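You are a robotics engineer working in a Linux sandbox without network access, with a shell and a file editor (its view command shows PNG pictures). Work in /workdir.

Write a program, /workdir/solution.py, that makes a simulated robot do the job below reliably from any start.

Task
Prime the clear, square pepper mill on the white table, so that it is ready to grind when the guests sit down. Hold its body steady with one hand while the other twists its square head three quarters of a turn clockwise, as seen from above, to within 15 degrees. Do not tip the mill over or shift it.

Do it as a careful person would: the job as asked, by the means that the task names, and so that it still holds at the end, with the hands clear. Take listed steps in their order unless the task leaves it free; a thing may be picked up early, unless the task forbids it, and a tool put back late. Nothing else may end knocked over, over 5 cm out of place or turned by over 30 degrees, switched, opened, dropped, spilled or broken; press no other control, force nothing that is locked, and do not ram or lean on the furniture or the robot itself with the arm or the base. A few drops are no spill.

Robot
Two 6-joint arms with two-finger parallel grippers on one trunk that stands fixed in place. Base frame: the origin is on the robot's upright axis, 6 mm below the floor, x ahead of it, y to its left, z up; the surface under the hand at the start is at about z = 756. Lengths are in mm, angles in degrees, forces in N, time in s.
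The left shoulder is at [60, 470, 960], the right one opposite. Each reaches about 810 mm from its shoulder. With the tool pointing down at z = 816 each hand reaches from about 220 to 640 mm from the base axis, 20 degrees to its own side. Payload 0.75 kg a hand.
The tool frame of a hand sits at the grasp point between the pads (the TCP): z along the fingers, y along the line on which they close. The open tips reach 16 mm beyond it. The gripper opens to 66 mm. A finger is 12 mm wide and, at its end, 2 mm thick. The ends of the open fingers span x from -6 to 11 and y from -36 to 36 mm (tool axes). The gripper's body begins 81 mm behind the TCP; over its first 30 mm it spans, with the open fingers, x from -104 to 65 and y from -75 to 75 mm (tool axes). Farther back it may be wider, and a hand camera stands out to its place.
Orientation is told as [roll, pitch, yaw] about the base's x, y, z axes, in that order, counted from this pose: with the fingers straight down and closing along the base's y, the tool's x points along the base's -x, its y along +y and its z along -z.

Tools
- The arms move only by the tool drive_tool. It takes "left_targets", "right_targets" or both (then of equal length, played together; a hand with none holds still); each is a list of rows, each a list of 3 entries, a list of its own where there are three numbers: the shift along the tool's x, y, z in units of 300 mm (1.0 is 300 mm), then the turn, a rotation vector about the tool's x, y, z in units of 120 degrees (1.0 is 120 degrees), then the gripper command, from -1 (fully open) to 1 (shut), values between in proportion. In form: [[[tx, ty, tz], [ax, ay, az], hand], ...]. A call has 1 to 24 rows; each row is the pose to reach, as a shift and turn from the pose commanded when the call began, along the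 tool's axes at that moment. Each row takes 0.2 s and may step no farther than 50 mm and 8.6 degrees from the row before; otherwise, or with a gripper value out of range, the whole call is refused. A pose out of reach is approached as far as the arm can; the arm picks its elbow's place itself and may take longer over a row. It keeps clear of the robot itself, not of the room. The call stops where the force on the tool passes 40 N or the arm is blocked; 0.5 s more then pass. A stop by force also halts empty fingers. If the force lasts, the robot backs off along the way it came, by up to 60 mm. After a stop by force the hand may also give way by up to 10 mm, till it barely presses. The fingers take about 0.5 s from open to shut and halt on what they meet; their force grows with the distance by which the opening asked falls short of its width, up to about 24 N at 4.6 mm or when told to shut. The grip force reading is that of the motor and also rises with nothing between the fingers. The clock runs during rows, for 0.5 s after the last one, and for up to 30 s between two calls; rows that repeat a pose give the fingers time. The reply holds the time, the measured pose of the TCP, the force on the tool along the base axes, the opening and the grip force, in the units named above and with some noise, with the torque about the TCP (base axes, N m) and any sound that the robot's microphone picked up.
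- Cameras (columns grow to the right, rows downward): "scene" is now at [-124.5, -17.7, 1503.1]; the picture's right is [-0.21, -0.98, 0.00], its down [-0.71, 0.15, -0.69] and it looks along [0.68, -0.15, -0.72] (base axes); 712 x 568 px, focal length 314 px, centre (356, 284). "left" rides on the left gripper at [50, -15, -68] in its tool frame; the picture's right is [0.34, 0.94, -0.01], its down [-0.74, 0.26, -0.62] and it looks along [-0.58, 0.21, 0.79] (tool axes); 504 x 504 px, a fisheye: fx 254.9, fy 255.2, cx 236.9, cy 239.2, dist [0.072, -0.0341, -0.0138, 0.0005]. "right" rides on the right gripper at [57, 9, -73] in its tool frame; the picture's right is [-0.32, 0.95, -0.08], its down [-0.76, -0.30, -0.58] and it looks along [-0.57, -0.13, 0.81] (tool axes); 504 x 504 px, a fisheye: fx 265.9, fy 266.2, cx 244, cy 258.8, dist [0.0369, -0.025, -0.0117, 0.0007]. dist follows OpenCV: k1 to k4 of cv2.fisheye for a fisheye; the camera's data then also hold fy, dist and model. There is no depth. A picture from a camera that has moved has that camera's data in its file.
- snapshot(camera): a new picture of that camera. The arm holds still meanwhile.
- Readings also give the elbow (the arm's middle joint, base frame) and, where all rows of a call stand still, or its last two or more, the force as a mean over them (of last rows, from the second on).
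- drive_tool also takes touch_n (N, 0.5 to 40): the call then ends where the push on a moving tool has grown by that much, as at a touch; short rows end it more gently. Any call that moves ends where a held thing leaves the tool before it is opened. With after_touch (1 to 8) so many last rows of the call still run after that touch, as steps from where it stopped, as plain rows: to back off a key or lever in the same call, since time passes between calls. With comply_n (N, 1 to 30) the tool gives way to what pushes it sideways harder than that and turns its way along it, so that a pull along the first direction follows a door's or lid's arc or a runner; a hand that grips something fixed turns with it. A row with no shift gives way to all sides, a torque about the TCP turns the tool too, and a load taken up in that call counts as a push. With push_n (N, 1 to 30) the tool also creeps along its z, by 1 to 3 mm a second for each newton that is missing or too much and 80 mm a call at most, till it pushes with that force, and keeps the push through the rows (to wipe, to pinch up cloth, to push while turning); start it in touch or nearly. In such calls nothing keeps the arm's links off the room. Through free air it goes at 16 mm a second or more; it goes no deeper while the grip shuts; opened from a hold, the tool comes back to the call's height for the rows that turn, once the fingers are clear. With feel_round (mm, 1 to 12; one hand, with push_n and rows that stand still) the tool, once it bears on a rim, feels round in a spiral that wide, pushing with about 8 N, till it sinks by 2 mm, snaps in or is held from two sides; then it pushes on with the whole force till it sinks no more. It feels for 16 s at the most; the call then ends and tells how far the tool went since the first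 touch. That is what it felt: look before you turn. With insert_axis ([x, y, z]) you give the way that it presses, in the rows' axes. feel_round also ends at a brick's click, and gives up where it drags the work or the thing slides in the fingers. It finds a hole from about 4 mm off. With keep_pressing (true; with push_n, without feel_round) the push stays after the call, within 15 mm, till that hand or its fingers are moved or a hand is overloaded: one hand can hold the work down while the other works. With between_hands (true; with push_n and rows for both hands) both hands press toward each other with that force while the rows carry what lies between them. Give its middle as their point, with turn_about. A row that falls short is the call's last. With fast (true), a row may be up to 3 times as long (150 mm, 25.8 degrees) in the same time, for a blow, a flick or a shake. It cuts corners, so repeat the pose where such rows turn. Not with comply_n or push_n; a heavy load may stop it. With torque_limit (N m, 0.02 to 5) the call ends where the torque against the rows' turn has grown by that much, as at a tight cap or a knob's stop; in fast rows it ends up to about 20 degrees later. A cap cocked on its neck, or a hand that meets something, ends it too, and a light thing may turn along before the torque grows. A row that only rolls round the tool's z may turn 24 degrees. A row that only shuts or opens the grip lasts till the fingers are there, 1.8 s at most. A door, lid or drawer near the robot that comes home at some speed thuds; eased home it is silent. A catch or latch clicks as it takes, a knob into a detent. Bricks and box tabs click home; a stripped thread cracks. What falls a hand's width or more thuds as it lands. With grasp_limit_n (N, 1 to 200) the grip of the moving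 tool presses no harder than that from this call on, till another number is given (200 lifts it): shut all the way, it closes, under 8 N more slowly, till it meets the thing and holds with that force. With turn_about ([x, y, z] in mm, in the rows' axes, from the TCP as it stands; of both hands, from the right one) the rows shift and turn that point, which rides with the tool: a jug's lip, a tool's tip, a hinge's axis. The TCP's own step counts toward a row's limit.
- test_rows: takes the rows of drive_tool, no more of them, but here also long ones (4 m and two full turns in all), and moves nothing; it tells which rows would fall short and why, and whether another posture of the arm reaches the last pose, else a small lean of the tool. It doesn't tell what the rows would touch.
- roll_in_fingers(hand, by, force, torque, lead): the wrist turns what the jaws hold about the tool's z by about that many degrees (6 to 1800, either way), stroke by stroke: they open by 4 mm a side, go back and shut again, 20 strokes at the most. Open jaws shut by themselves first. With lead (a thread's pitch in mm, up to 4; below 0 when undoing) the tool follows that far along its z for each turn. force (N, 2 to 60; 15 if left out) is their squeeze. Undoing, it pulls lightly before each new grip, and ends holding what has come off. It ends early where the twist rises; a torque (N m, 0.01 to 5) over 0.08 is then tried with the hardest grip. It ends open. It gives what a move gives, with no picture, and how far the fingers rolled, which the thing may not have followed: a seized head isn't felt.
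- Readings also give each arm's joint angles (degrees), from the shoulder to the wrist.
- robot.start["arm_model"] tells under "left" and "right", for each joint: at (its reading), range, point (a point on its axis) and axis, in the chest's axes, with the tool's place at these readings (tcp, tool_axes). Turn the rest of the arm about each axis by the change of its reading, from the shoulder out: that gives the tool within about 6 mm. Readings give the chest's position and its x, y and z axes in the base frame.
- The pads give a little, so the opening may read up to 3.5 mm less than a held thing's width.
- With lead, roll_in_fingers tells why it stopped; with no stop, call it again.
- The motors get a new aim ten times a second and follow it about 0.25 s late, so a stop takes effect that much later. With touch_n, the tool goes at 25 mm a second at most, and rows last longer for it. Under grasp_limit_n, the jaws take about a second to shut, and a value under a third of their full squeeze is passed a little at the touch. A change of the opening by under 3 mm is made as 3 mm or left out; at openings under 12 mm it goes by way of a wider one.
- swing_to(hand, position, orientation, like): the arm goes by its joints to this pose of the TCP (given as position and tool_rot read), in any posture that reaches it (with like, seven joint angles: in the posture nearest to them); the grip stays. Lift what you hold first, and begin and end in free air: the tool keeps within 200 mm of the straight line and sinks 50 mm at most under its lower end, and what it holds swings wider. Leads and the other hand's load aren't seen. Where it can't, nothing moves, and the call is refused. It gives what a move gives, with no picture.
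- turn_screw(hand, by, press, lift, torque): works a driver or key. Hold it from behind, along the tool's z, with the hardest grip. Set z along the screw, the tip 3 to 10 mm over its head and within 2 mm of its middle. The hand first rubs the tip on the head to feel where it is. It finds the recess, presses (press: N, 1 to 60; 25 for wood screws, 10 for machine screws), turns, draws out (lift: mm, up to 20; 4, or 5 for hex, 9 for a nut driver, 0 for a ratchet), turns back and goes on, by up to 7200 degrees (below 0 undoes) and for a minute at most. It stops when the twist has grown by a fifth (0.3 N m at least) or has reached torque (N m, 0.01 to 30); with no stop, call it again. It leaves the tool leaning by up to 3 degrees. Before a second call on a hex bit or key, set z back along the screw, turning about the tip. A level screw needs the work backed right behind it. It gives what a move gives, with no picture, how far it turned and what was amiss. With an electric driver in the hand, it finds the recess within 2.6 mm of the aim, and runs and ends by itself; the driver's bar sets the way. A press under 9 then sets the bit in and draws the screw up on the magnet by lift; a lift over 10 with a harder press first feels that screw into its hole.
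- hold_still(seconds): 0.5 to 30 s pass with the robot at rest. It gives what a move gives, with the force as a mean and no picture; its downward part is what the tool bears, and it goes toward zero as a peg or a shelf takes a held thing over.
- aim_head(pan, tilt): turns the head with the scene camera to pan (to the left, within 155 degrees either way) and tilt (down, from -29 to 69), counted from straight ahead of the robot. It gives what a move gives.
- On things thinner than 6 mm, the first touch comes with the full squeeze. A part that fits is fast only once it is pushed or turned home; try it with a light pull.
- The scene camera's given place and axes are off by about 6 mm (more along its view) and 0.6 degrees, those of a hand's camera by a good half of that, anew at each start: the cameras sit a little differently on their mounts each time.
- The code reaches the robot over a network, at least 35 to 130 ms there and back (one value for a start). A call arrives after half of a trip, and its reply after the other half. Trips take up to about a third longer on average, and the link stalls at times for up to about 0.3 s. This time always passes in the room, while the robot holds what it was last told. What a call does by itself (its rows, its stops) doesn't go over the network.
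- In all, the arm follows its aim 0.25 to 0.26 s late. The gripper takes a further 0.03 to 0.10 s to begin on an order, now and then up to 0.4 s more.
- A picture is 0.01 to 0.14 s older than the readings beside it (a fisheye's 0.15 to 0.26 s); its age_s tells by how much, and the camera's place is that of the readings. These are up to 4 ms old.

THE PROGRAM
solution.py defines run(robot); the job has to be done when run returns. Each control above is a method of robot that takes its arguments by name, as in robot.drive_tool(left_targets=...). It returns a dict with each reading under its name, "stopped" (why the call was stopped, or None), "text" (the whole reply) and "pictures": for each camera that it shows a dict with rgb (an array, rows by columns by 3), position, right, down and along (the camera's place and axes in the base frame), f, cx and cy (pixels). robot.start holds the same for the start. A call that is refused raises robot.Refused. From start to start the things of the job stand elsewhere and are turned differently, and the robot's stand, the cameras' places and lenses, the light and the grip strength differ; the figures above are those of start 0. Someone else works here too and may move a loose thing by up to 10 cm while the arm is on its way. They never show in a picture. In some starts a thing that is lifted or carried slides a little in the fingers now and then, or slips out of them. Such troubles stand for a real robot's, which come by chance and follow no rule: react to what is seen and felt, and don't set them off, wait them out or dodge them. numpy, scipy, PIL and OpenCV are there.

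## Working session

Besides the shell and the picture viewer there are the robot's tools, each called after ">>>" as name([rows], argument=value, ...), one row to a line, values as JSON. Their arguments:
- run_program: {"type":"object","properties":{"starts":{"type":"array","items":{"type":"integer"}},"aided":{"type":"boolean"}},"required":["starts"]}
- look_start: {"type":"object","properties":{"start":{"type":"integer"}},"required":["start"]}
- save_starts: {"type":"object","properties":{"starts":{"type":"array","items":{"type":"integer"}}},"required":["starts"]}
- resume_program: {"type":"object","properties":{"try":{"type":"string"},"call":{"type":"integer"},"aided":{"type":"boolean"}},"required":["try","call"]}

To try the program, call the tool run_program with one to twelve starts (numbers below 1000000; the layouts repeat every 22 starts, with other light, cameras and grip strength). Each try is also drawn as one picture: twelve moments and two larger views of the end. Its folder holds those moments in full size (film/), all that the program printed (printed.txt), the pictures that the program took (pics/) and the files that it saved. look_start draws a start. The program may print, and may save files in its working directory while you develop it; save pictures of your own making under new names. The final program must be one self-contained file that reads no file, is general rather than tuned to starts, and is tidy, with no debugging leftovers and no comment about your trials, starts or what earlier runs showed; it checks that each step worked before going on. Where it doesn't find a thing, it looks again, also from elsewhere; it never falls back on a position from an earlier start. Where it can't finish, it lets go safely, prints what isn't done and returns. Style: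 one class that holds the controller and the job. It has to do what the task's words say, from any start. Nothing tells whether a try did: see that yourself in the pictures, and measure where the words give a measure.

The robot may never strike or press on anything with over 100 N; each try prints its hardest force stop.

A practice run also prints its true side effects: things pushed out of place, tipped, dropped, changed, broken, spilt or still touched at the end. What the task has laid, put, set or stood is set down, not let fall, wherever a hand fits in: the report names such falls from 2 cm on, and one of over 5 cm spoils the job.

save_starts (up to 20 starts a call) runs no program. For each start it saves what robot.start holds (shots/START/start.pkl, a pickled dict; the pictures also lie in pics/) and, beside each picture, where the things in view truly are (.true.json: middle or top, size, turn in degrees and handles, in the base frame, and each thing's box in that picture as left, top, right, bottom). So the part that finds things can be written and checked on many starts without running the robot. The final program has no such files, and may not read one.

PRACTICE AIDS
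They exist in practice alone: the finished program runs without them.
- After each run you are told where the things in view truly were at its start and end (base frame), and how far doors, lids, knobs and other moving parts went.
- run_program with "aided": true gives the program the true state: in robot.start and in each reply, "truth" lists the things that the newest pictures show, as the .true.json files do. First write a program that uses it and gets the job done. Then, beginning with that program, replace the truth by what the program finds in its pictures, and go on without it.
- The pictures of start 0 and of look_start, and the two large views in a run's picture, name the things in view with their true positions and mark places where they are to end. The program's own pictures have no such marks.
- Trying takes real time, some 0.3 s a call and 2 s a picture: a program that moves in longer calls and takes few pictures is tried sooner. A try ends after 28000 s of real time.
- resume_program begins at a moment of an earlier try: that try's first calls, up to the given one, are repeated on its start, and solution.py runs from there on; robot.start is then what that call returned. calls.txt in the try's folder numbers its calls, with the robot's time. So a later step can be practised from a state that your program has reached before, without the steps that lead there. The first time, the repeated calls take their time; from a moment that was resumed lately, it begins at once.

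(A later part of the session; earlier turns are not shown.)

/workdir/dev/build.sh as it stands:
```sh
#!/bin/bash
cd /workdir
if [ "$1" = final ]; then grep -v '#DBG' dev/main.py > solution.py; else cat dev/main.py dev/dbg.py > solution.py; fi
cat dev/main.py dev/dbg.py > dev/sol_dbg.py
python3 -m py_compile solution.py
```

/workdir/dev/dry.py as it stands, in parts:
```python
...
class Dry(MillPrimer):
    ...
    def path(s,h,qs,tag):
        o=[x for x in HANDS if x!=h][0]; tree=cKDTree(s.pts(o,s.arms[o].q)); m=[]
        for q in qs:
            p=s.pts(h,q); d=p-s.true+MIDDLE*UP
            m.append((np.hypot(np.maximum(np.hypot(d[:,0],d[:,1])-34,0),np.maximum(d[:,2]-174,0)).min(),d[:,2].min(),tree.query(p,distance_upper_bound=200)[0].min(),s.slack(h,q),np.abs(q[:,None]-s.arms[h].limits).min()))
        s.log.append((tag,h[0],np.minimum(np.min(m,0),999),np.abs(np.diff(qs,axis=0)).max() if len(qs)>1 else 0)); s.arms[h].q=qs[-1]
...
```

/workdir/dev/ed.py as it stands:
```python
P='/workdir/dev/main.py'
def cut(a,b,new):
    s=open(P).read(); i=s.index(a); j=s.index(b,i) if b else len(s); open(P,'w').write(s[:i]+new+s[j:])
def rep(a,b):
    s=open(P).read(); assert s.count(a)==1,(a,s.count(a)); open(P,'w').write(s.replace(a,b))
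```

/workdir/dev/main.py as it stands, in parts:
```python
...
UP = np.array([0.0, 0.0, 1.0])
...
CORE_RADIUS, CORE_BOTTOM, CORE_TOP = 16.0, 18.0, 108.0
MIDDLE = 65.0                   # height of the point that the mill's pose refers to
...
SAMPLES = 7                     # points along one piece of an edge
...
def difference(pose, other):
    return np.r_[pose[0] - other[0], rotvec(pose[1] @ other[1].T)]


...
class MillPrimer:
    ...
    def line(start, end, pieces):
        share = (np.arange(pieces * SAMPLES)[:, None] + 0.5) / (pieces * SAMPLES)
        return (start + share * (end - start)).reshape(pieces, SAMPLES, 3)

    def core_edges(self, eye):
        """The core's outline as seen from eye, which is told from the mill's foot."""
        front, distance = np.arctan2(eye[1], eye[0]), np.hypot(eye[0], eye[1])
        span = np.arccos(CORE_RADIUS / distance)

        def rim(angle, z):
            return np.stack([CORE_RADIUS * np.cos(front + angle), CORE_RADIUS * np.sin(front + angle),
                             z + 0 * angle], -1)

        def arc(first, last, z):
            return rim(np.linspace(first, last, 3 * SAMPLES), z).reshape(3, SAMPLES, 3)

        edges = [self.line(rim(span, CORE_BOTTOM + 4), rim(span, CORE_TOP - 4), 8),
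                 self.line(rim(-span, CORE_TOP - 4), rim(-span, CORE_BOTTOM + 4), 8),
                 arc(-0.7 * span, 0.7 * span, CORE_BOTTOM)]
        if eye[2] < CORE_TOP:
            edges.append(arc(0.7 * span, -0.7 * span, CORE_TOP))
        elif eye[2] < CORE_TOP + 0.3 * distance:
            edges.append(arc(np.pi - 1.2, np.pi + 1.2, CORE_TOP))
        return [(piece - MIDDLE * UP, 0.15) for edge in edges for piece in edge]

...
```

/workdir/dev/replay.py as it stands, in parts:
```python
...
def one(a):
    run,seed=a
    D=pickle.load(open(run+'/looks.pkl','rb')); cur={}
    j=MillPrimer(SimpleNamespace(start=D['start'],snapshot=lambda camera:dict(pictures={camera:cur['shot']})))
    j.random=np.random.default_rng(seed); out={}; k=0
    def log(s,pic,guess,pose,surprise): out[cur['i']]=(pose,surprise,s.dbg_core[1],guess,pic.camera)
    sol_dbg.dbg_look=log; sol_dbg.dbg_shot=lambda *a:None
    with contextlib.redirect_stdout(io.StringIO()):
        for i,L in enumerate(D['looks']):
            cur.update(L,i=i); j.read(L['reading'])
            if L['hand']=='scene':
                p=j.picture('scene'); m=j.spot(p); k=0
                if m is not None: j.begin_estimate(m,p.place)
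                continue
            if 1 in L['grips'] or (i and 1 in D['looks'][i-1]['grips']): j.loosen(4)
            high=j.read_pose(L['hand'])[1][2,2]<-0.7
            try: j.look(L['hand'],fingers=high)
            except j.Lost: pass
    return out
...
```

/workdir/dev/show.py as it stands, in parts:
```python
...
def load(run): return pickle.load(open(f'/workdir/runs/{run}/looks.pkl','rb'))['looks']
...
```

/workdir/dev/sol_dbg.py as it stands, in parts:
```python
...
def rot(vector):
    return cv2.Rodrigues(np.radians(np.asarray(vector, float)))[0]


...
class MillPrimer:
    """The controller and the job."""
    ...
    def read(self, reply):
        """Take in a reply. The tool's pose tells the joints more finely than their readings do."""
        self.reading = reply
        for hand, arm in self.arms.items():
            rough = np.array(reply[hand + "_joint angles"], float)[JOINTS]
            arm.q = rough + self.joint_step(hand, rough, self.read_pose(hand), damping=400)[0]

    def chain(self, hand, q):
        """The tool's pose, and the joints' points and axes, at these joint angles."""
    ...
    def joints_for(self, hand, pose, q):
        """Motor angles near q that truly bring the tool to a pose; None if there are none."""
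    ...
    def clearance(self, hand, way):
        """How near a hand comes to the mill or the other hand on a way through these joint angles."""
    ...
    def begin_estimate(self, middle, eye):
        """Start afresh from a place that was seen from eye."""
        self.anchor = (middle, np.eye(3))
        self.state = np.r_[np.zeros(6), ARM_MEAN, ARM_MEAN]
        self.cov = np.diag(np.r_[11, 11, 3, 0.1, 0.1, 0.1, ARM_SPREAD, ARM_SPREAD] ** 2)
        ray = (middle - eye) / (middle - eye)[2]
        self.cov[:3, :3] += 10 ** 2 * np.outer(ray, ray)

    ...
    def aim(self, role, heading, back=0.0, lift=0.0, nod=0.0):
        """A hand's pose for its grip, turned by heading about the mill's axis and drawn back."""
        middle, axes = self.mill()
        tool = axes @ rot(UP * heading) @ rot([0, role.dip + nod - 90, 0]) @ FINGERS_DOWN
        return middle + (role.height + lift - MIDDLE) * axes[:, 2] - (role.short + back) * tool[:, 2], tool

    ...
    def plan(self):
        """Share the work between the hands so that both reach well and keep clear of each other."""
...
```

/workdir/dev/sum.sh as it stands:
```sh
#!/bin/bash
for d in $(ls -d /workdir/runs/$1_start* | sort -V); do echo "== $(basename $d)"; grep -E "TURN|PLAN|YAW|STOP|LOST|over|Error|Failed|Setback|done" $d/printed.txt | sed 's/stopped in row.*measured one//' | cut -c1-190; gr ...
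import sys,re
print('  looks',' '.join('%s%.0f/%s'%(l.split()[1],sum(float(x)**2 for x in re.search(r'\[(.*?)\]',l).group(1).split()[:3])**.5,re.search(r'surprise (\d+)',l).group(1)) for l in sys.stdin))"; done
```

```bash
cd /workdir && bash dev/build.sh final && bash dev/sum.sh 011; grep -h -E "spot|cpu" runs/011*/printed.txt | paste - - | head -20; grep -h STROKE runs/011_start{25,27,39,35,36}/printed.txt
```

```text
== 011_start25
YAW body 25.0 off 0.0 margin 40.2 | free body 25.0 off 0.0 gain 0.0 | reckoned 0.0 MILL [475, 9, 820] yaw -65.0 tilt 0 head 0.0
PLAN cost 3.60 hold left hd -65 dip 8/82/5 ease 114 q [ 40  49  96 -32 -52  16] | twist dip 15 span 80 end 25 (0) ease 47 bend -30 gap 29
YAW body 25.0 off -0.4 margin 38.3 | free body 25.0 off -0.4 gain 0.0 | reckoned 269.6 MILL [473, 8, 820] yaw -65.0 tilt 0 head 270.2
  looks l17/1 r16/3 l4/1 l4/1 r3/1 r12/4 r2/0 l2/0 r1/0 l21/22 l7/13 r4/1 r1/0 r2/1 r2/2 l4/3 r1/0 l2/1 r2/0 l2/0 r3/2 l3/0 l3/0 r2/0 r2/0 r1/0 l3/0
== 011_start27
YAW body 25.0 off 0.0 margin 47.4 | free body 25.0 off 0.0 gain 0.0 | reckoned 0.0 MILL [397, 151, 816] yaw 25.0 tilt 0 head 0.0
PLAN cost 4.67 hold left hd -65 dip 8/82/5 ease 165 q [ 30  38 131 -41 -75   7] | twist dip 15 span 80 end 25 (0) ease 20 bend -19 gap 29
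YAW body 25.0 off -0.0 margin 43.9 | free body 25.0 off 2.5 gain 0.3 | reckoned 270.0 MILL [396, 152, 816] yaw 25.0 tilt 0 head 268.9
  looks l19/4 r21/1 l9/2 l4/1 r2/1 r2/0 r3/1 l1/0 r2/0 l3/1 l3/2 r2/0 r2/1 r2/0 r1/0 l2/1 r1/0 l2/3 r1/0 l3/0 r3/1 l1/0 l3/1 r2/0 r1/0 r3/0 l3/0
== 011_start29
YAW body 20.0 off 0.0 margin 22.2 | free body 20.0 off 0.0 gain 0.0 | reckoned 0.0 MILL [537, 9, 818] yaw 109.0 tilt 0 head -0.0
PLAN cost 4.87 hold left hd -70 dip 8/82/5 ease 74 q [ 32  56  79 -51 -50  35] | twist dip 15 span 80 end 15 (85) ease 23 bend -23 gap 27
YAW body 20.0 off 0.6 margin 22.0 | free body 20.0 off 0.6 gain 0.0 | reckoned 270.6 MILL [536, 8, 818] yaw 109.0 tilt 0 head 269.7
  looks l18/1 r32/5 l4/1 l6/3 r3/5 r6/2 r2/1 l1/0 r0/0 l6/2 l2/1 r5/1 r1/0 r4/3 r3/2 l1/0 r2/1 l1/1 r2/1 l4/0 r3/1 l2/1 l3/1 r3/1 r3/0 r1/1 l2/0
== 011_start30
YAW body 82.5 off 0.0 margin 29.8 | free body 82.5 off 0.0 gain 0.0 | reckoned 0.0 MILL [424, -132, 810] yaw 82.0 tilt 0 head -0.0
PLAN cost 3.76 hold left hd -98 dip 30/66/11 ease 15 q [ 48  66  45  65  46 -88] | twist dip 24 span 90 end 27 (35) ease 116 bend -35 gap 24
YAW body 80.0 off 0.5 margin 20.7 | free body 80.0 off 0.5 gain 0.0 | reckoned 270.5 MILL [424, -132, 810] yaw 82.0 tilt 0 head 269.5
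  looks l32/1 r22/1 l5/1 l6/2 r1/0 r5/2 r4/1 l1/0 r0/0 l1/1 l2/1 r2/1 r1/0 r2/0 r3/2 l1/0 r0/0 l3/1 r1/0 l4/0 r1/0 l4/1 l2/0 r2/0 r0/0 r1/1 l3/0
== 011_start31
YAW body 77.5 off 0.0 margin 35.4 | free body 77.5 off -2.5 gain 0.0 | reckoned 0.0 MILL [468, -4, 811] yaw 77.0 tilt 0 head 0.0
PLAN cost 2.49 hold right hd 77 dip 8/82/5 ease 94 q [ 35  52  89 -51 -52  26] | twist dip 15 span 90 end -103 (0) ease 66 bend -34 gap 28
YAW body 77.5 off 0.0 margin 31.9 | free body 77.5 off 0.0 gain 0.0 | reckoned 270.0 MILL [467, -4, 811] yaw 77.0 tilt 0 head 269.7
  looks l24/2 r29/1 l5/1 l4/1 r4/0 r10/3 r3/1 l2/0 l2/0 r1/0 r1/1 l6/1 l2/2 l3/2 l1/1 r0/0 l0/0 r1/1 l1/0 l1/0 r2/1 l2/0 l3/1 r2/1 r1/0 r1/0 l3/0
== 011_start34
YAW body 75.0 off 0.0 margin 48.8 | free body 75.0 off 0.0 gain 0.0 | reckoned 0.0 MILL [510, 94, 820] yaw 75.0 tilt 0 head 0.0
PLAN cost 2.92 hold right hd 75 dip 8/82/5 ease 27 q [ 42  63  60 -53 -42  42] | twist dip 15 span 90 end -105 (0) ease 59 bend -34 gap 28
YAW body 75.0 off -0.1 margin 44.5 | free body 75.0 off -0.1 gain 0.0 | reckoned 269.9 MILL [510, 94, 820] yaw 76.0 tilt 0 head 270.5
  looks l30/2 r12/0 l5/1 l3/0 r2/0 r5/1 r5/2 l1/0 l1/0 r7/1 r1/1 l6/2 l2/2 l4/2 l1/1 r0/0 l1/0 r1/1 l1/0 l4/0 r4/1 l2/0 l2/0 r3/0 r1/0 r0/0 l2/0
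== 011_start35
YAW body 85.0 off 0.0 margin 18.5 | free body 85.0 off 0.0 gain 0.0 | reckoned 0.0 MILL [351, -11, 804] yaw -93.0 tilt 0 head 0.0
PLAN cost 2.15 hold left hd -95 dip 22/66/5 ease 136 q [ 44  45  99 -72 -50  34] | twist dip 24 span 90 end 15 (20) ease 158 bend -30 gap 31
YAW body 85.0 off -0.4 margin 25.3 | free body 85.0 off -0.4 gain 0.0 | reckoned 269.6 MILL [350, -10, 804] yaw -94.0 tilt 0 head 270.6
  looks l42/5 r16/1 l2/0 l6/1 r3/0 r5/0 r5/1 l3/1 r1/0 l6/4 l2/1 r2/0 r1/0 r1/0 r1/1 l2/0 r0/0 l2/1 r5/2 l4/0 r4/2 l3/1 l3/1 r2/0 r1/0 r1/0 l4/1
== 011_start36
YAW body 7.5 off 0.0 margin 34.8 | free body 7.5 off 0.0 gain 0.0 | reckoned 0.0 MILL [537, -14, 817] yaw -171.0 tilt 0 head -0.0
PLAN cost 3.27 hold left hd -82 dip 8/82/5 ease 35 q [ 33  62  64 -72 -56  48] | twist dip 15 span 90 end 8 (0) ease 33 bend -29 gap 28
YAW body 7.5 off -0.0 margin 39.6 | free body 7.5 off -0.0 gain 0.0 | reckoned 270.0 MILL [539, -12, 817] yaw -171.0 tilt 0 head 270.8
  looks l17/2 r16/1 l8/2 l5/2 r3/0 r11/4 r7/3 l1/0 r3/1 l8/3 l3/1 r3/1 r2/2 r2/0 r2/1 l9/14 r2/0 l1/1 r1/0 l3/0 r3/1 l2/0 l1/0 r2/0 r3/1 r5/1 l1/0
== 011_start38
YAW body 10.0 off 0.0 margin 29.3 | free body 10.0 off 0.0 gain 0.0 | reckoned 0.0 MILL [348, 7, 817] yaw -170.0 tilt 0 head 0.0
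PLAN cost 2.21 hold left hd -80 dip 8/82/11 ease 145 q [ 45  44 111 -40 -59  17] | twist dip 24 span 90 end 10 (0) ease 145 bend -27 gap 31
YAW body 12.5 off -0.3 margin 23.4 | free body 12.5 off -0.3 gain 0.0 | reckoned 269.7 MILL [349, 8, 817] yaw -170.0 tilt 0 head 269.7
  looks l49/4 r19/1 l13/6 l4/1 r1/0 r8/2 r4/1 l1/0 r1/0 l8/3 l5/3 r9/2 r2/1 r2/2 r1/0 l3/1 r0/0 l5/4 r3/1 l8/1 r4/4 l3/1 l4/1 r2/1 r1/0 r1/0 l4/1
== 011_start39
YAW body 15.0 off 0.0 margin 22.2 | free body 15.0 off 0.0 gain 0.0 | reckoned 0.0 MILL [573, 33, 819] yaw 18.0 tilt 0 head 0.0
PLAN cost 5.40 hold left hd -75 dip 8/82/11 ease 58 q [ 26  58  71 -62 -53  43] | twist dip 15 span 80 end 5 (80) ease 21 bend -19 gap 27
YAW body 15.0 off 0.6 margin 32.4 | free body 15.0 off 0.6 gain 0.0 | reckoned 270.6 MILL [575, 33, 819] yaw 16.0 tilt 0 head 270.6
  looks l16/1 r22/1 l4/1 l7/3 r2/0 r4/2 r7/6 l2/0 r1/1 l4/0 l3/1 r8/3 r1/0 r2/1 r1/1 l2/0 r1/0 l3/3 r4/5 l1/0 r0/0 l1/0 l2/2 r0/0 r1/1 r1/0 l1/0
== 011_start41
YAW body 85.0 off 0.0 margin 38.6 | free body 85.0 off 0.0 gain 0.0 | reckoned 0.0 MILL [334, -74, 802] yaw 84.0 tilt 0 head 0.0
PLAN cost 2.06 hold left hd -95 dip 22/66/5 ease 118 q [ 50  48  90 -64 -46  38] | twist dip 24 span 90 end 15 (20) ease 209 bend -36 gap 31
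Starting over: it found no way there; nothing moved.
YAW body 82.5 off 0.0 margin 26.6 | free body 82.5 off 2.5 gain 0.3 | reckoned 0.0 MILL [334, -74, 802] yaw 84.0 tilt 0 head 0.0
PLAN cost 2.06 hold left hd -97 dip 22/66/5 ease 114 q [ 49  49  89 -68 -47  40] | twist dip 24 span 90 end 13 (20) ease 216 bend -36 gap 31
YAW body 82.5 off 0.2 margin 32.6 | free body 82.5 off 0.2 gain 0.0 | reckoned 270.2 MILL [334, -75, 802] yaw 84.0 tilt 0 head 271.4
  looks l31/4 r25/3 l6/1 l7/2 r6/1 r1/0 r2/0 l3/0 l30/4 r26/3 l6/1 l7/3 r5/1 r0/0 r2/0 l3/0 r0/0 l8/3 l3/3 r5/1 r0/0 r1/0 r1/0 l2/1 r1/0 l2/2 r1/0 l3/0 r2/1 l2/0 l4/1 r2/0 r1/0 r1/0 l3/1
== 011_start42
YAW body 7.5 off 0.0 margin 25.0 | free body 7.5 off 0.0 gain 0.0 | reckoned 0.0 MILL [414, -18, 819] yaw -80.0 tilt 0 head -0.0
PLAN cost 2.28 hold left hd -83 dip 8/82/5 ease 105 q [ 41  51  93 -54 -55  30] | twist dip 15 span 90 end 7 (0) ease 131 bend -37 gap 27
  looks l32/2 r22/1 l5/2 l7/2 r2/0 r10/3 r5/1 l1/0 r2/0 l20/18 l5/11 r4/0 r1/0 r2/1
 spot [466.5   5.5 821.0] 0.60 next 0.27 916	cpu 18
 spot [400.5 164.5 821.0] 0.58 next 0.21 892	cpu 17
 spot [547.5  11.5 821.0] 0.58 next 0.17 1700	cpu 16
 spot [424.5 -135.5 821.0] 0.59 next 0.23 980	cpu 18
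 spot [457.5   5.5 821.0] 0.58 next 0.20 1620	cpu 17
 spot [502.5  89.5 821.0] 0.57 next 0.14 1620	cpu 17
 spot [334.5  -9.5 821.0] 0.56 next 0.26 1908	cpu 18
 spot [553.5 -21.5 821.0] 0.59 next 0.33 848	cpu 18
 spot [340.5   8.5 821.0] 0.60 next 0.28 1924	cpu 16
 spot [583.5  23.5 821.0] 0.57 next 0.28 1096	cpu 16
 spot [316.5 -69.5 821.0] 0.59 next 0.35 1336	 spot [316.5 -69.5 821.0] 0.58 next 0.35 1356
cpu 27	 spot [412.5 -15.5 821.0] 0.57 next 0.20 1900
STROKE face 0.0 first 5.0 begun 4.8 last 0.0 now 0.0 turned 4.7 49.8 MILL [473, 8, 820] yaw -65.0 tilt 0 head 4.5
STROKE face 85.3 first 80.0 begun 79.9 last 0.0 now 0.1 turned 84.5 50.5 MILL [474, 9, 820] yaw -65.0 tilt 0 head 84.6
STROKE face 5.5 first 10.5 begun 10.2 last 0.0 now 0.1 turned 94.7 49.8 MILL [474, 9, 820] yaw -65.0 tilt 0 head 94.2
STROKE face 85.3 first 80.0 begun 79.6 last 0.0 now -0.1 turned 174.4 50.5 MILL [474, 9, 820] yaw -65.0 tilt 0 head 174.6
STROKE face 5.6 first 10.6 begun 10.2 last 0.0 now -0.1 turned 184.7 49.8 MILL [474, 9, 820] yaw -65.0 tilt 0 head 184.2
STROKE face 85.3 first 80.0 begun 79.8 last 0.0 now 0.3 turned 264.2 50.2 MILL [474, 9, 820] yaw -65.0 tilt 0 head 264.8
STROKE face 5.8 first 5.8 begun 5.5 last 0.0 now 0.0 turned 269.6 49.2 MILL [473, 8, 820] yaw -65.0 tilt 0 head 270.2
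STROKE face 0.0 first 5.0 begun 4.6 last 0.0 now -0.1 turned 4.7 49.7 MILL [397, 151, 817] yaw 25.0 tilt 0 head 4.0
STROKE face 85.3 first 80.0 begun 80.3 last 0.0 now -0.0 turned 85.0 50.4 MILL [398, 152, 817] yaw 26.0 tilt 0 head 84.6
STROKE face 5.0 first 10.0 begun 9.5 last 0.0 now 0.3 turned 94.3 49.3 MILL [398, 152, 817] yaw 25.0 tilt 1 head 93.3
STROKE face 85.7 first 80.0 begun 80.2 last 0.0 now -0.2 turned 174.6 50.8 MILL [397, 152, 817] yaw 25.0 tilt 1 head 173.9
STROKE face 5.4 first 10.4 begun 10.1 last 0.0 now 0.0 turned 184.7 49.7 MILL [397, 151, 817] yaw 25.0 tilt 1 head 183.3
STROKE face 85.3 first 80.0 begun 80.3 last 0.0 now -0.1 turned 265.1 50.4 MILL [397, 152, 817] yaw 25.0 tilt 1 head 264.3
STROKE face 4.9 first 4.9 begun 4.9 last 0.0 now 0.0 turned 270.0 49.3 MILL [396, 151, 817] yaw 25.0 tilt 1 head 268.9
STROKE face 10.0 first 15.0 begun 14.9 last 0.0 now 0.2 turned 14.7 49.5 MILL [575, 33, 819] yaw 17.0 tilt 0 head 14.1
STROKE face 85.3 first 80.0 begun 80.3 last 0.0 now 0.2 turned 94.8 50.9 MILL [575, 34, 819] yaw 17.0 tilt 0 head 95.0
STROKE face 5.2 first 10.2 begun 10.2 last 0.0 now -0.1 turned 105.0 49.6 MILL [575, 34, 819] yaw 17.0 tilt 0 head 104.5
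STROKE face 85.0 first 80.0 begun 80.4 last 0.0 now 0.1 turned 185.3 50.9 MILL [576, 35, 819] yaw 17.0 tilt 0 head 185.1
STROKE face 4.7 first 9.7 begun 9.6 last 0.0 now -0.0 turned 195.0 49.5 MILL [576, 35, 819] yaw 17.0 tilt 1 head 193.7
STROKE face 85.0 first 80.0 begun 80.4 last 5.0 now 4.8 turned 270.6 50.5 MILL [575, 33, 819] yaw 16.0 tilt 0 head 270.6
STROKE face 70.0 first 70.0 begun 70.0 last 0.0 now -0.0 turned 70.0 49.4 MILL [350, -10, 805] yaw -93.0 tilt 0 head 70.2
STROKE face 90.0 first 90.0 begun 90.0 last 0.0 now 0.1 turned 159.9 49.4 MILL [350, -10, 805] yaw -93.0 tilt 0 head 160.5
STROKE face 90.1 first 90.0 begun 90.1 last 0.0 now -0.1 turned 250.1 49.0 MILL [350, -10, 805] yaw -94.0 tilt 0 head 250.7
STROKE face 89.9 first 89.9 begun 89.9 last 70.0 now 70.4 turned 269.6 49.0 MILL [350, -10, 805] yaw -94.0 tilt 0 head 270.6
STROKE face 90.0 first 90.0 begun 90.0 last 0.0 now -0.0 turned 90.0 49.3 MILL [537, -13, 817] yaw -171.0 tilt 0 head 90.4
STROKE face 90.0 first 90.0 begun 90.0 last 0.0 now -0.1 turned 180.1 49.3 MILL [538, -13, 817] yaw -171.0 tilt 0 head 180.4
STROKE face 89.9 first 89.9 begun 89.9 last 0.0 now 0.0 turned 270.0 49.3 MILL [539, -12, 817] yaw -171.0 tilt 0 head 270.7
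```

```bash
cd /workdir && ls runs/011_start42; tail -8 runs/011_start42/printed.txt | cut -c1-170; tail -3 runs/011_start42/calls.txt; echo; grep -B3 -A3 "Starting over" runs/011_start41/printed.txt | cut -c1-170; grep -n -i "refus" runs/011_start41/calls.txt; for s in 25 42; do echo; grep -E "^ look l" runs/011_start$s/printed.txt; done; grep -h " cal " runs/011*/printed.txt | sed 's/lags.*cal//'
```

```text
pics
printed.txt
solution.py
swing r t 46.2 err [  0.4  -0.6  -0.1   0.1   0.2   0.1] dq [ -0.1  -0.2   0.2   0.0   0.3   0.1] ++-+-+ w 66.0 66.0 F 14 MILL [414, -18, 819] yaw -80.0 tilt 0 head -0.0
 look r #12 miss [  1.0  -3.6   1.9  -0.1  -0.1  -0.2] surprise 0 core 0.57 0.50
 move r t 49.6 err [  1.4  -1.0  -1.2   0.2   0.1  -0.3] dq [ -0.2   0.1  -0.0   0.1   0.0   0.3] -+--++ w 66.0 66.0 F 14 MILL [414, -18, 819] yaw -80.0 tilt 0 head -0.0
 move r t 50.6 err [  1.4  -0.1   0.6  -0.4   0.1  -0.0] dq [ -0.2  -0.1  -0.2   0.1   0.1  -0.7] +....- w 66.0 66.0 F  9 MILL [414, -18, 819] yaw -80.0 tilt 0 head -0.0
 look r #13 miss [ -1.4  -0.2   0.5   0.1  -0.2   0.0] surprise 0 core 0.56 0.53
 move r t 55.0 err [ -0.1   0.1   4.2   0.3  -0.4  -0.1] dq [  0.1  -0.6   0.1   0.3   0.1  -0.2] --+-++ w 66.0 66.0 F 18 MILL [414, -18, 819] yaw -80.0 tilt 0 head -0.0
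 look r #14 miss [  0.6   1.3   1.9  -0.1  -0.2  -0.0] surprise 1 core 0.45 0.36
 move r t 59.5 err [ -1.0  -0.4  -0.3  -0.1  -0.1   0.4] dq [ -0.0   0.0  -0.0  -0.4  -0.2  -0.1] -+---+ w 66.0 66.0 F 14 MILL [414, -18, 819] yaw -80.0 tilt 0 head -0.0

 look l #8 miss [ -0.2  -2.2  -2.2   0.1  -0.2  -0.1] surprise 0 core 0.60 0.60
YAW body 85.0 off 0.0 margin 38.6 | free body 85.0 off 0.0 gain 0.0 | reckoned 0.0 MILL [334, -74, 802] yaw 84.0 tilt 0 head 0.0
PLAN cost 2.06 hold left hd -95 dip 22/66/5 ease 118 q [ 50  48  90 -64 -46  38] | twist dip 24 span 90 end 15 (20) ease 209 bend -36 gap 31
Starting over: it found no way there; nothing moved.
swing l t 36.1 err [ -2.4   1.6   6.3  -1.0  -1.0  -0.1] dq [ -0.2  -1.2  -0.0   0.3  -0.2  -0.2] --+-++ w 66.0 66.0 F 13 MILL [334, -74, 802] yaw 84.0 tilt 0 head 0.0
swing r t 38.4 err [ -3.2  -1.0   5.1   0.9  -0.8   0.2] dq [  0.0  -1.2   0.2   0.3  -0.2  -0.1] +---++ w 66.0 66.0 F  9 MILL [334, -74, 802] yaw 84.0 tilt 0 head 0.0
 spot [316.5 -69.5 821.0] 0.58 next 0.35 1356

 look l #1 miss [  7.8   1.9 -14.5   1.3  -0.3  -0.5] surprise 1 core 0.59 0.58
 look l #3 miss [  3.5   1.9  -2.0   0.8   0.3  -0.2] surprise 1 core 0.59 0.59
 look l #4 miss [ -1.7  -2.4  -2.9   0.3   0.4  -0.1] surprise 1 core 0.60 0.59
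 look l #8 miss [  0.4  -1.3  -1.4   0.1  -0.1  -0.1] surprise 0 core 0.60 0.59
 look l #10 miss [ -8.6  13.6  13.1   1.5   0.2  -0.1] surprise 22 core 0.55 0.53
 look l #11 miss [  1.5  -4.6  -4.7   0.4   0.6  -0.0] surprise 13 core 0.56 0.56
 look l #16 miss [  1.9  -3.5  -1.3   0.5   0.4  -0.0] surprise 3 core 0.49 0.47
 look l #18 miss [  1.2  -1.3   1.1  -0.1   0.2  -0.0] surprise 1 core 0.53 0.53
 look l #20 miss [  0.6  -1.8  -1.1  -0.0   0.2  -0.0] surprise 0 core 0.59 0.59
 look l #22 miss [  2.1  -0.8  -2.4   0.0   0.2  -0.1] surprise 0 core 0.59 0.58
 look l #23 miss [  1.1  -2.2  -2.2   0.2  -0.0  -0.0] surprise 0 core 0.60 0.59
 look l #27 miss [  0.9  -2.2  -2.2   0.3  -0.0  -0.0] surprise 0 core 0.60 0.59

 look l #1 miss [ 12.2   7.4 -28.5   2.5   0.2  -0.2] surprise 2 core 0.55 0.53
 look l #3 miss [  0.7  -3.4   3.0  -0.3   0.1   0.6] surprise 2 core 0.58 0.57
 look l #4 miss [ -5.0  -4.5   0.9  -0.1   0.9   0.5] surprise 2 core 0.59 0.59
 look l #8 miss [ -0.0  -0.7  -0.7  -0.1   0.0  -0.0] surprise 0 core 0.59 0.59
 look l #10 miss [ -7.4  10.6  14.8   2.0   1.0  -0.5] surprise 18 core 0.53 0.52
 look l #11 miss [ -0.7  -2.5  -4.1  -0.2   0.4   0.1] surprise 11 core 0.51 0.52
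left  [ -0.5  -0.5   0.2   0.4   0.1   1.4   0.0  -0.1   0.2   0.3   0.7  -0.0   5.5  -1.5  -2.1   0.2   0.2  -0.1]
right  [  0.2  -0.9   0.1   1.2  -1.8   5.0   0.0   0.3   0.3   0.1   0.3  -0.0   3.1   0.9  -4.3  -0.2   0.5   0.3]
left  [ -1.7  -0.3  -0.4   3.5   1.6  -0.8   0.0   0.7   0.3   0.4   0.6  -0.0  -1.1   5.2  -1.4   0.1   0.0  -0.0]
right  [  1.1  -0.4  -0.1  -1.8  -1.0  -1.2   0.0   0.4   0.2   0.2   0.4  -0.0  -1.8  -5.3   8.6   0.3   0.3  -0.0]
left  [ -0.1  -0.6  -0.3  -1.0   0.4  -2.6   0.0   0.3   0.1   0.2   0.7  -0.0   4.1  -3.5  -5.8  -0.2   0.4  -0.0]
right  [ -1.5  -0.8  -0.1   5.5  -1.0   0.6   0.0   0.3   0.1   0.1   0.3  -0.0  -5.8   1.1  -1.0  -0.2   0.0   0.1]
left  [ -0.3  -1.0  -0.4   2.5  -0.5  -1.8   0.0   0.5   0.3   0.1  -0.0   0.0  -2.3   1.5   0.5  -0.1   0.2   0.0]
right  [  0.1  -0.6   0.1  -2.1   1.6   3.0   0.0   0.3   0.2   0.1   0.2   0.0  -1.7   2.8  -2.6  -0.1   0.2   0.2]
left  [ -0.5  -0.4  -0.5   0.4   0.4   2.3   0.0   0.3   0.2   0.0   0.3  -0.0   0.6  -0.3   1.4   0.1   0.3  -0.1]
right  [  0.6  -0.8   0.4  -0.3  -3.0   2.1   0.0   0.4   0.3   0.1   0.3  -0.0   0.5  -0.6  -2.9   0.0   0.3   0.1]
left  [  1.5  -0.5  -0.0  -0.9  -2.6  -0.6   0.0   0.2   0.1  -0.2   0.3   0.0   1.8   2.1  -5.6   0.1   0.1   0.1]
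right  [ -0.2  -0.7   0.1  -1.6   1.6   0.1   0.0   0.4   0.3   0.2   0.2  -0.0  -2.4  -3.1   1.8   0.0   0.5   0.1]
left  [ -0.7  -0.7  -0.1   2.0   0.0   0.9   0.0   0.5   0.1   0.3   0.7  -0.0   1.9   0.6  -3.3   0.2   0.1  -0.1]
right  [ -0.3  -0.4   0.2   0.2  -0.5   0.3   0.0   0.3   0.4   0.0   0.4   0.0   3.2   2.3  -6.3  -0.1   0.4  -0.0]
left  [ -0.6  -0.8  -0.3   1.8   2.4   1.8   0.0   0.4   0.1   0.2   0.9  -0.0  -1.3  -0.3   0.9  -0.1   0.1  -0.2]
right  [ -0.6  -0.7   0.3   1.8   1.7  -4.6   0.0   0.4   0.1  -0.2   0.3   0.0   0.0   1.5  -3.8   0.2   0.2  -0.2]
left  [  0.2  -0.9  -0.1   1.8  -3.7  -2.9   0.0   0.8   0.3   0.4   0.6   0.0  -4.0   0.4   2.2  -0.2   0.2  -0.0]
right  [  0.5   0.0  -0.3  -3.3  -0.6   2.9   0.0   0.4   0.3   0.1   0.4   0.0  -0.9  -1.9  -6.4   0.1   0.4   0.1]
left  [  1.1  -0.7  -0.1  -3.3   1.0   0.5   0.0   0.5   0.4  -0.1   0.3  -0.0  -1.3  -0.2  -1.7   0.0   0.4  -0.1]
right  [  1.2  -0.2  -0.7  -3.1   1.3  -1.4   0.0   0.3   0.3  -0.4   0.0  -0.0  -2.5  -1.3  -0.3   0.4   0.9   0.0]
left  [  0.3  -0.4  -0.3  -3.3   1.1   0.9   0.0   0.6   0.4  -0.1   0.7  -0.0   1.1   0.6  -4.6   0.1   0.7  -0.1]
right  [ -0.4  -0.5  -0.5   2.7  -0.5   1.0   0.0   0.4   0.4   0.1   0.5  -0.0   4.1  -4.8  -2.8  -0.2   0.2   0.1]tail: cannot open 'runs/011_start42/calls.txt' for reading: No such file or directory
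```

```bash
cd /workdir && python3 dev/show.py 011_start25:10,11,16 009_start3:10 011_start36:10,16; ls runs/011_start42/pics | tail -3
```

```text
051_right.png
055_right.json
055_right.png
```

View /workdir/dev/v.png

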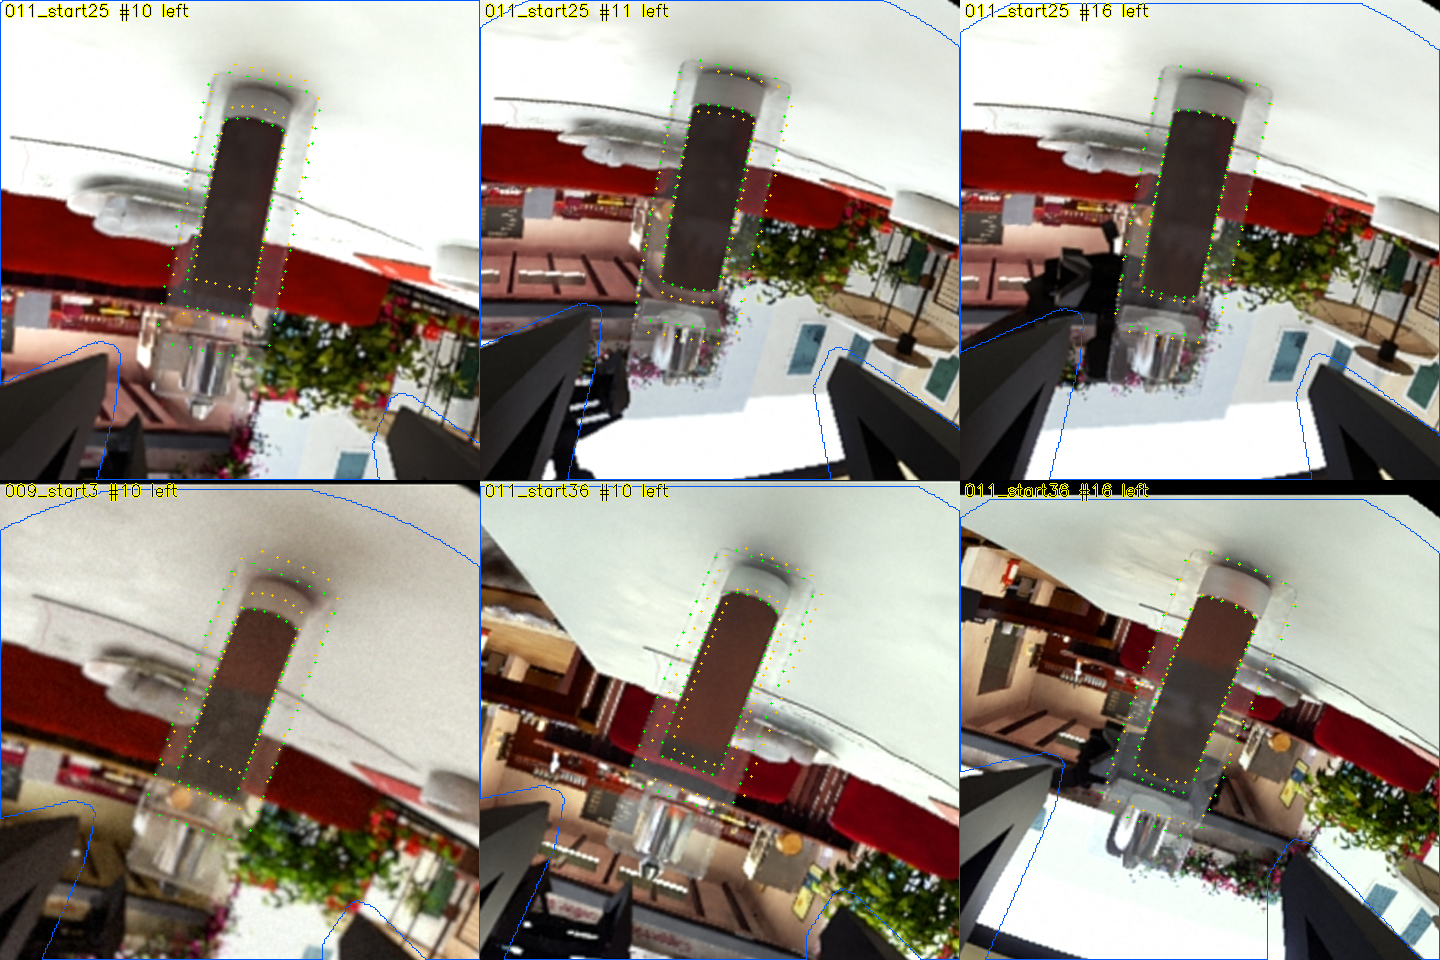

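```bash
cd /workdir && cat >> dev/replay.py <<'EOF'
    for name,ids in (('survey',range(3,9)),('holder',(10,11,16,18)),('twister',(12,13,14,15,17,19)),('final',range(20,28))):
        M=np.array([[*difference(x[i][0],x[i][3])[:3],x[i][1]] for x in R if len(x)==27 for i in ids if x[i][0] is not None])
        print(name,'xy rms %.1f max %.1f | z rms %.1f max %.1f | surprise mean %.1f max %.0f'%(np.sqrt((M[:,:2]**2).sum(1).mean()),np.hypot(*M[:,:2].T).max(),np.sqrt((M[:,2]**2).mean()),np.abs(M[:,2]).max(),M[:,3].mean(),M[:,3].max()))
EOF
python3 dev/replay.py 1 '011_*' | grep -v '^011_start.. $'; cd dev; python3 - <<'EOF'
from ed import *
cut('''        def arc(first''','''        return [(piece - MIDDLE * UP, 0.15)''','''        edges = [self.line(rim(span, CORE_BOTTOM + 4), rim(span, CORE_TOP - 4), 8),
                 self.line(rim(-span, CORE_TOP - 4), rim(-span, CORE_BOTTOM + 4), 8),
                 rim(np.linspace(-0.7, 0.7, 3 * SAMPLES) * span, CORE_BOTTOM).reshape(3, SAMPLES, 3)]
''')
rep('''"""The core's outline as seen from eye, which is told from the mill's foot."""''','''"""The core's sides and lower rim as seen from eye, which is told from the mill's foot."""''')
EOF
cd ..; cat dev/main.py dev/dbg.py > dev/sol_dbg.py; python3 dev/replay.py 1 '011_*' | grep -v '^011_start.. $'
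```

```text
multiprocessing.pool.RemoteTraceback: 
"""
Traceback (most recent call last):
  File "/workdir/dev/replay.py", line 24, in one
    try: j.look(L['hand'],fingers=high)
         ~~~~~~^^^^^^^^^^^^^^^^^^^^^^^^
  File "/workdir/dev/sol_dbg.py", line 650, in look
    self.read(self.robot.hold_still(seconds=0.7))
              ^^^^^^^^^^^^^^^^^^^^^
AttributeError: 'types.SimpleNamespace' object has no attribute 'hold_still'
"""

The above exception was the direct cause of the following exception:

Traceback (most recent call last):
  File "/workdir/dev/replay.py", line 29, in <module>
    with Pool() as P: R=P.map(one,[(r,s) for r in runs for s in range(n)],1)
                        ~~~~~^^^^^^^^^^^^^^^^^^^^^^^^^^^^^^^^^^^^^^^^^^^^^^^
AttributeError: 'types.SimpleNamespace' object has no attribute 'hold_still'
multiprocessing.pool.RemoteTraceback: 
"""
Traceback (most recent call last):
  File "/workdir/dev/replay.py", line 24, in one
    try: j.look(L['hand'],fingers=high)
         ~~~~~~^^^^^^^^^^^^^^^^^^^^^^^^
  File "/workdir/dev/sol_dbg.py", line 643, in look
    self.read(self.robot.hold_still(seconds=0.7))
              ^^^^^^^^^^^^^^^^^^^^^
AttributeError: 'types.SimpleNamespace' object has no attribute 'hold_still'
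"""

The above exception was the direct cause of the following exception:

Traceback (most recent call last):
  File "/workdir/dev/replay.py", line 29, in <module>
    with Pool() as P: R=P.map(one,[(r,s) for r in runs for s in range(n)],1)
                        ~~~~~^^^^^^^^^^^^^^^^^^^^^^^^^^^^^^^^^^^^^^^^^^^^^^^
AttributeError: 'types.SimpleNamespace' object has no attribute 'hold_still'
```

```bash
cd /workdir && sed -i "s/snapshot=lambda camera/hold_still=lambda seconds:cur['reading'],snapshot=lambda camera/" dev/replay.py && cp runs/011_start25/solution.py dev/sol_dbg.py && python3 dev/replay.py 1 '011_*' 2>&1 | grep -v '^011_start.. $' | tail -12; cat dev/main.py dev/dbg.py > dev/sol_dbg.py; python3 dev/replay.py 1 '011_*' 2>&1| grep -v '^011_start.. $' | tail -12
```

```text
011_start25 #10/s0 d0 s21 c0.53
011_start27 #16/s0 d0 s31 c0.45
2 of 305 surprise quantiles [  0.6   2.8  12.7]
survey xy rms 4.4 max 11.7 | z rms 2.4 max 11.3 | surprise mean 1.4 max 6
holder xy rms 4.4 max 15.9 | z rms 3.1 max 13.1 | surprise mean 3.1 max 31
twister xy rms 2.4 max 8.2 | z rms 1.3 max 3.2 | surprise mean 0.9 max 5
final xy rms 2.0 max 6.2 | z rms 1.7 max 4.3 | surprise mean 0.6 max 4
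0 of 305 surprise quantiles [  0.5   2.2   4.8]
survey xy rms 4.4 max 11.7 | z rms 2.4 max 11.3 | surprise mean 1.4 max 6
holder xy rms 2.3 max 5.7 | z rms 1.7 max 6.0 | surprise mean 0.9 max 3
twister xy rms 2.4 max 8.9 | z rms 1.0 max 2.7 | surprise mean 0.7 max 3
final xy rms 1.8 max 5.2 | z rms 1.4 max 3.2 | surprise mean 0.5 max 4
```

```bash
cd /workdir && grep -A7 "PLAN" runs/011_start41/printed.txt | tail -8 | cut -c1-150; python3 - <<'EOF'
import sys; sys.path.insert(0,'dev')
from sol_dbg import *
D=pickle.load(open('runs/011_start41/looks.pkl','rb')); L=D['looks']; j=MillPrimer(SimpleNamespace(start=D['start']))
for i in (8,17,18,19): print(i,L[i]['hand'],*[L[i]['reading'][k] for k in ('left_joint angles','left_position','right_joint angles','right_position')])
print(j.arms['left'].limits.T)
for i,yaw in ((8,85),(17,82.5)):
    j.read(L[i]['reading']); j.begin_estimate(np.array([334,-74,804.]),np.array([0,0,1500])); j.anchor=(j.anchor[0],rot(UP*yaw)); j.plan()
    s=j.arms['left'].q; g=j.joints_for('left',j.aim(j.hold,j.hold.heading,160,10,10),j.hold.q); print(s,g,j.clearance('left',[s,g]),j.clearance('left',[s,s]),j.clearance('left',[g,g]))
    print(np.array([j.chain('left',q)[0][0] for q in np.linspace(s,g,7)]).T)
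EOF
```

```text
PLAN cost 2.06 hold left hd -97 dip 22/66/5 ease 114 q [ 49  49  89 -68 -47  40] | twist dip 24 span 90 end 13 (20) ease 216 bend -36 gap 31
swing l t 73.3 err [ -2.0   2.1  -3.4   0.4   0.6  -0.0] dq [ -0.1   0.1   0.4  -0.2  -0.1   0.2] -++--+ w 66.0 66.0 F  8 MILL [334, -74, 802] yaw 84.
 look r #18 miss [  0.0   0.1   0.1   0.0  -0.2   0.0] surprise 0 core 0.60 0.60
 look l #19 miss [ -5.2  -5.8  -1.9  -0.9   0.3  -0.3] surprise 3 core 0.59 0.52
 move l t 78.4 err [ -1.9  -0.2  -1.4   0.2   0.1  -0.2] dq [  0.2   0.1   0.1  -0.1   0.1  -0.0] ++-+-- w 66.0 66.0 F 15 MILL [334, -74, 802] yaw 84.
 look l #20 miss [ -0.5   1.6   2.8   0.5   0.1  -0.1] surprise 3 core 0.57 0.55
swing r t 82.0 err [ -0.7  -2.3   7.1   1.5  -0.3   0.0] dq [ -0.3  -1.3   0.2  -2.1   0.2   2.3] +-++-+ w 66.0 66.0 F 13 MILL [334, -74, 802] yaw 84.
swing r t 83.9 err [  0.1  -1.0   0.7   0.1   0.3  -0.2] dq [ -0.1  -0.3   0.1   0.4   0.1  -0.2] ++-+-+ w 66.0 66.0 F 12 MILL [334, -74, 802] yaw 84.
8 left [46.8, 16.5, 0.0, 93.0, 36.7, 47.6, -63.9] [346.7, 36.4, 973.8] [34.0, -3.2, 0.0, 120.5, 35.6, 46.7, -76.1] [325.2, -188.8, 958.1]
17 left [46.9, 16.5, 0.0, 92.8, 36.3, 47.8, -63.6] [346.6, 35.9, 974.7] [34.2, -3.3, 0.0, 120.4, 35.2, 46.8, -75.7] [324.6, -188.7, 958.1]
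18 right [36.1, 23.3, 0.0, 109.7, -95.1, -49.9, 57.6] [356.5, 65.5, 909.8] [34.2, -3.3, 0.0, 120.4, 35.2, 46.8, -75.7] [324.6, -188.7, 958.2]
19 left [36.1, 23.3, 0.0, 109.7, -95.1, -49.9, 57.6] [356.5, 65.5, 909.8] [34.2, -3.3, 0.0, 120.4, 35.2, 46.8, -75.7] [324.6, -188.7, 958.2]
[[-175.0 -104.0   2.0 -175.0 -105.0 -175.0]
 [175.0  70.0 178.0 175.0 126.0 175.0]]
PLAN cost 2.05 hold left hd -95 dip 22/66/5 ease 122 q [ 50  48  90 -67 -44  39] | twist dip 24 span 90 end 15 (20) ease 209 bend -37 gap 31
[ 46.8  16.5  93.0  36.6  47.7 -63.8] [ 38.1  21.1 111.9 -94.7 -45.6  57.8] 75.89403020570973 82.83741691781442 91.22033677121075
[[346.7 417.4 468.7 488.3 471.0 420.2 348.0]
 [ 36.4  70.1  86.8  80.7  61.3  48.6  63.4]
 [973.8 948.0 950.9 963.0 964.6 945.8 910.4]]
PLAN cost 2.05 hold left hd -98 dip 22/66/5 ease 117 q [ 49  48  88 -71 -46  42] | twist dip 24 span 90 end 12 (20) ease 217 bend -37 gap 31
[ 46.9  16.5  92.8  36.3  47.8 -63.5] [ 37.1  22.7 109.0 -98.0 -48.3  59.1] 75.93997080240801 83.01781956071821 91.43792629088894
[[346.6 422.0 476.4 496.7 478.4 426.2 354.0]
 [ 35.9  69.1  84.6  76.7  56.1  44.3  62.9]
 [974.7 950.3 955.8 969.7 970.9 949.3 910.5]]
```

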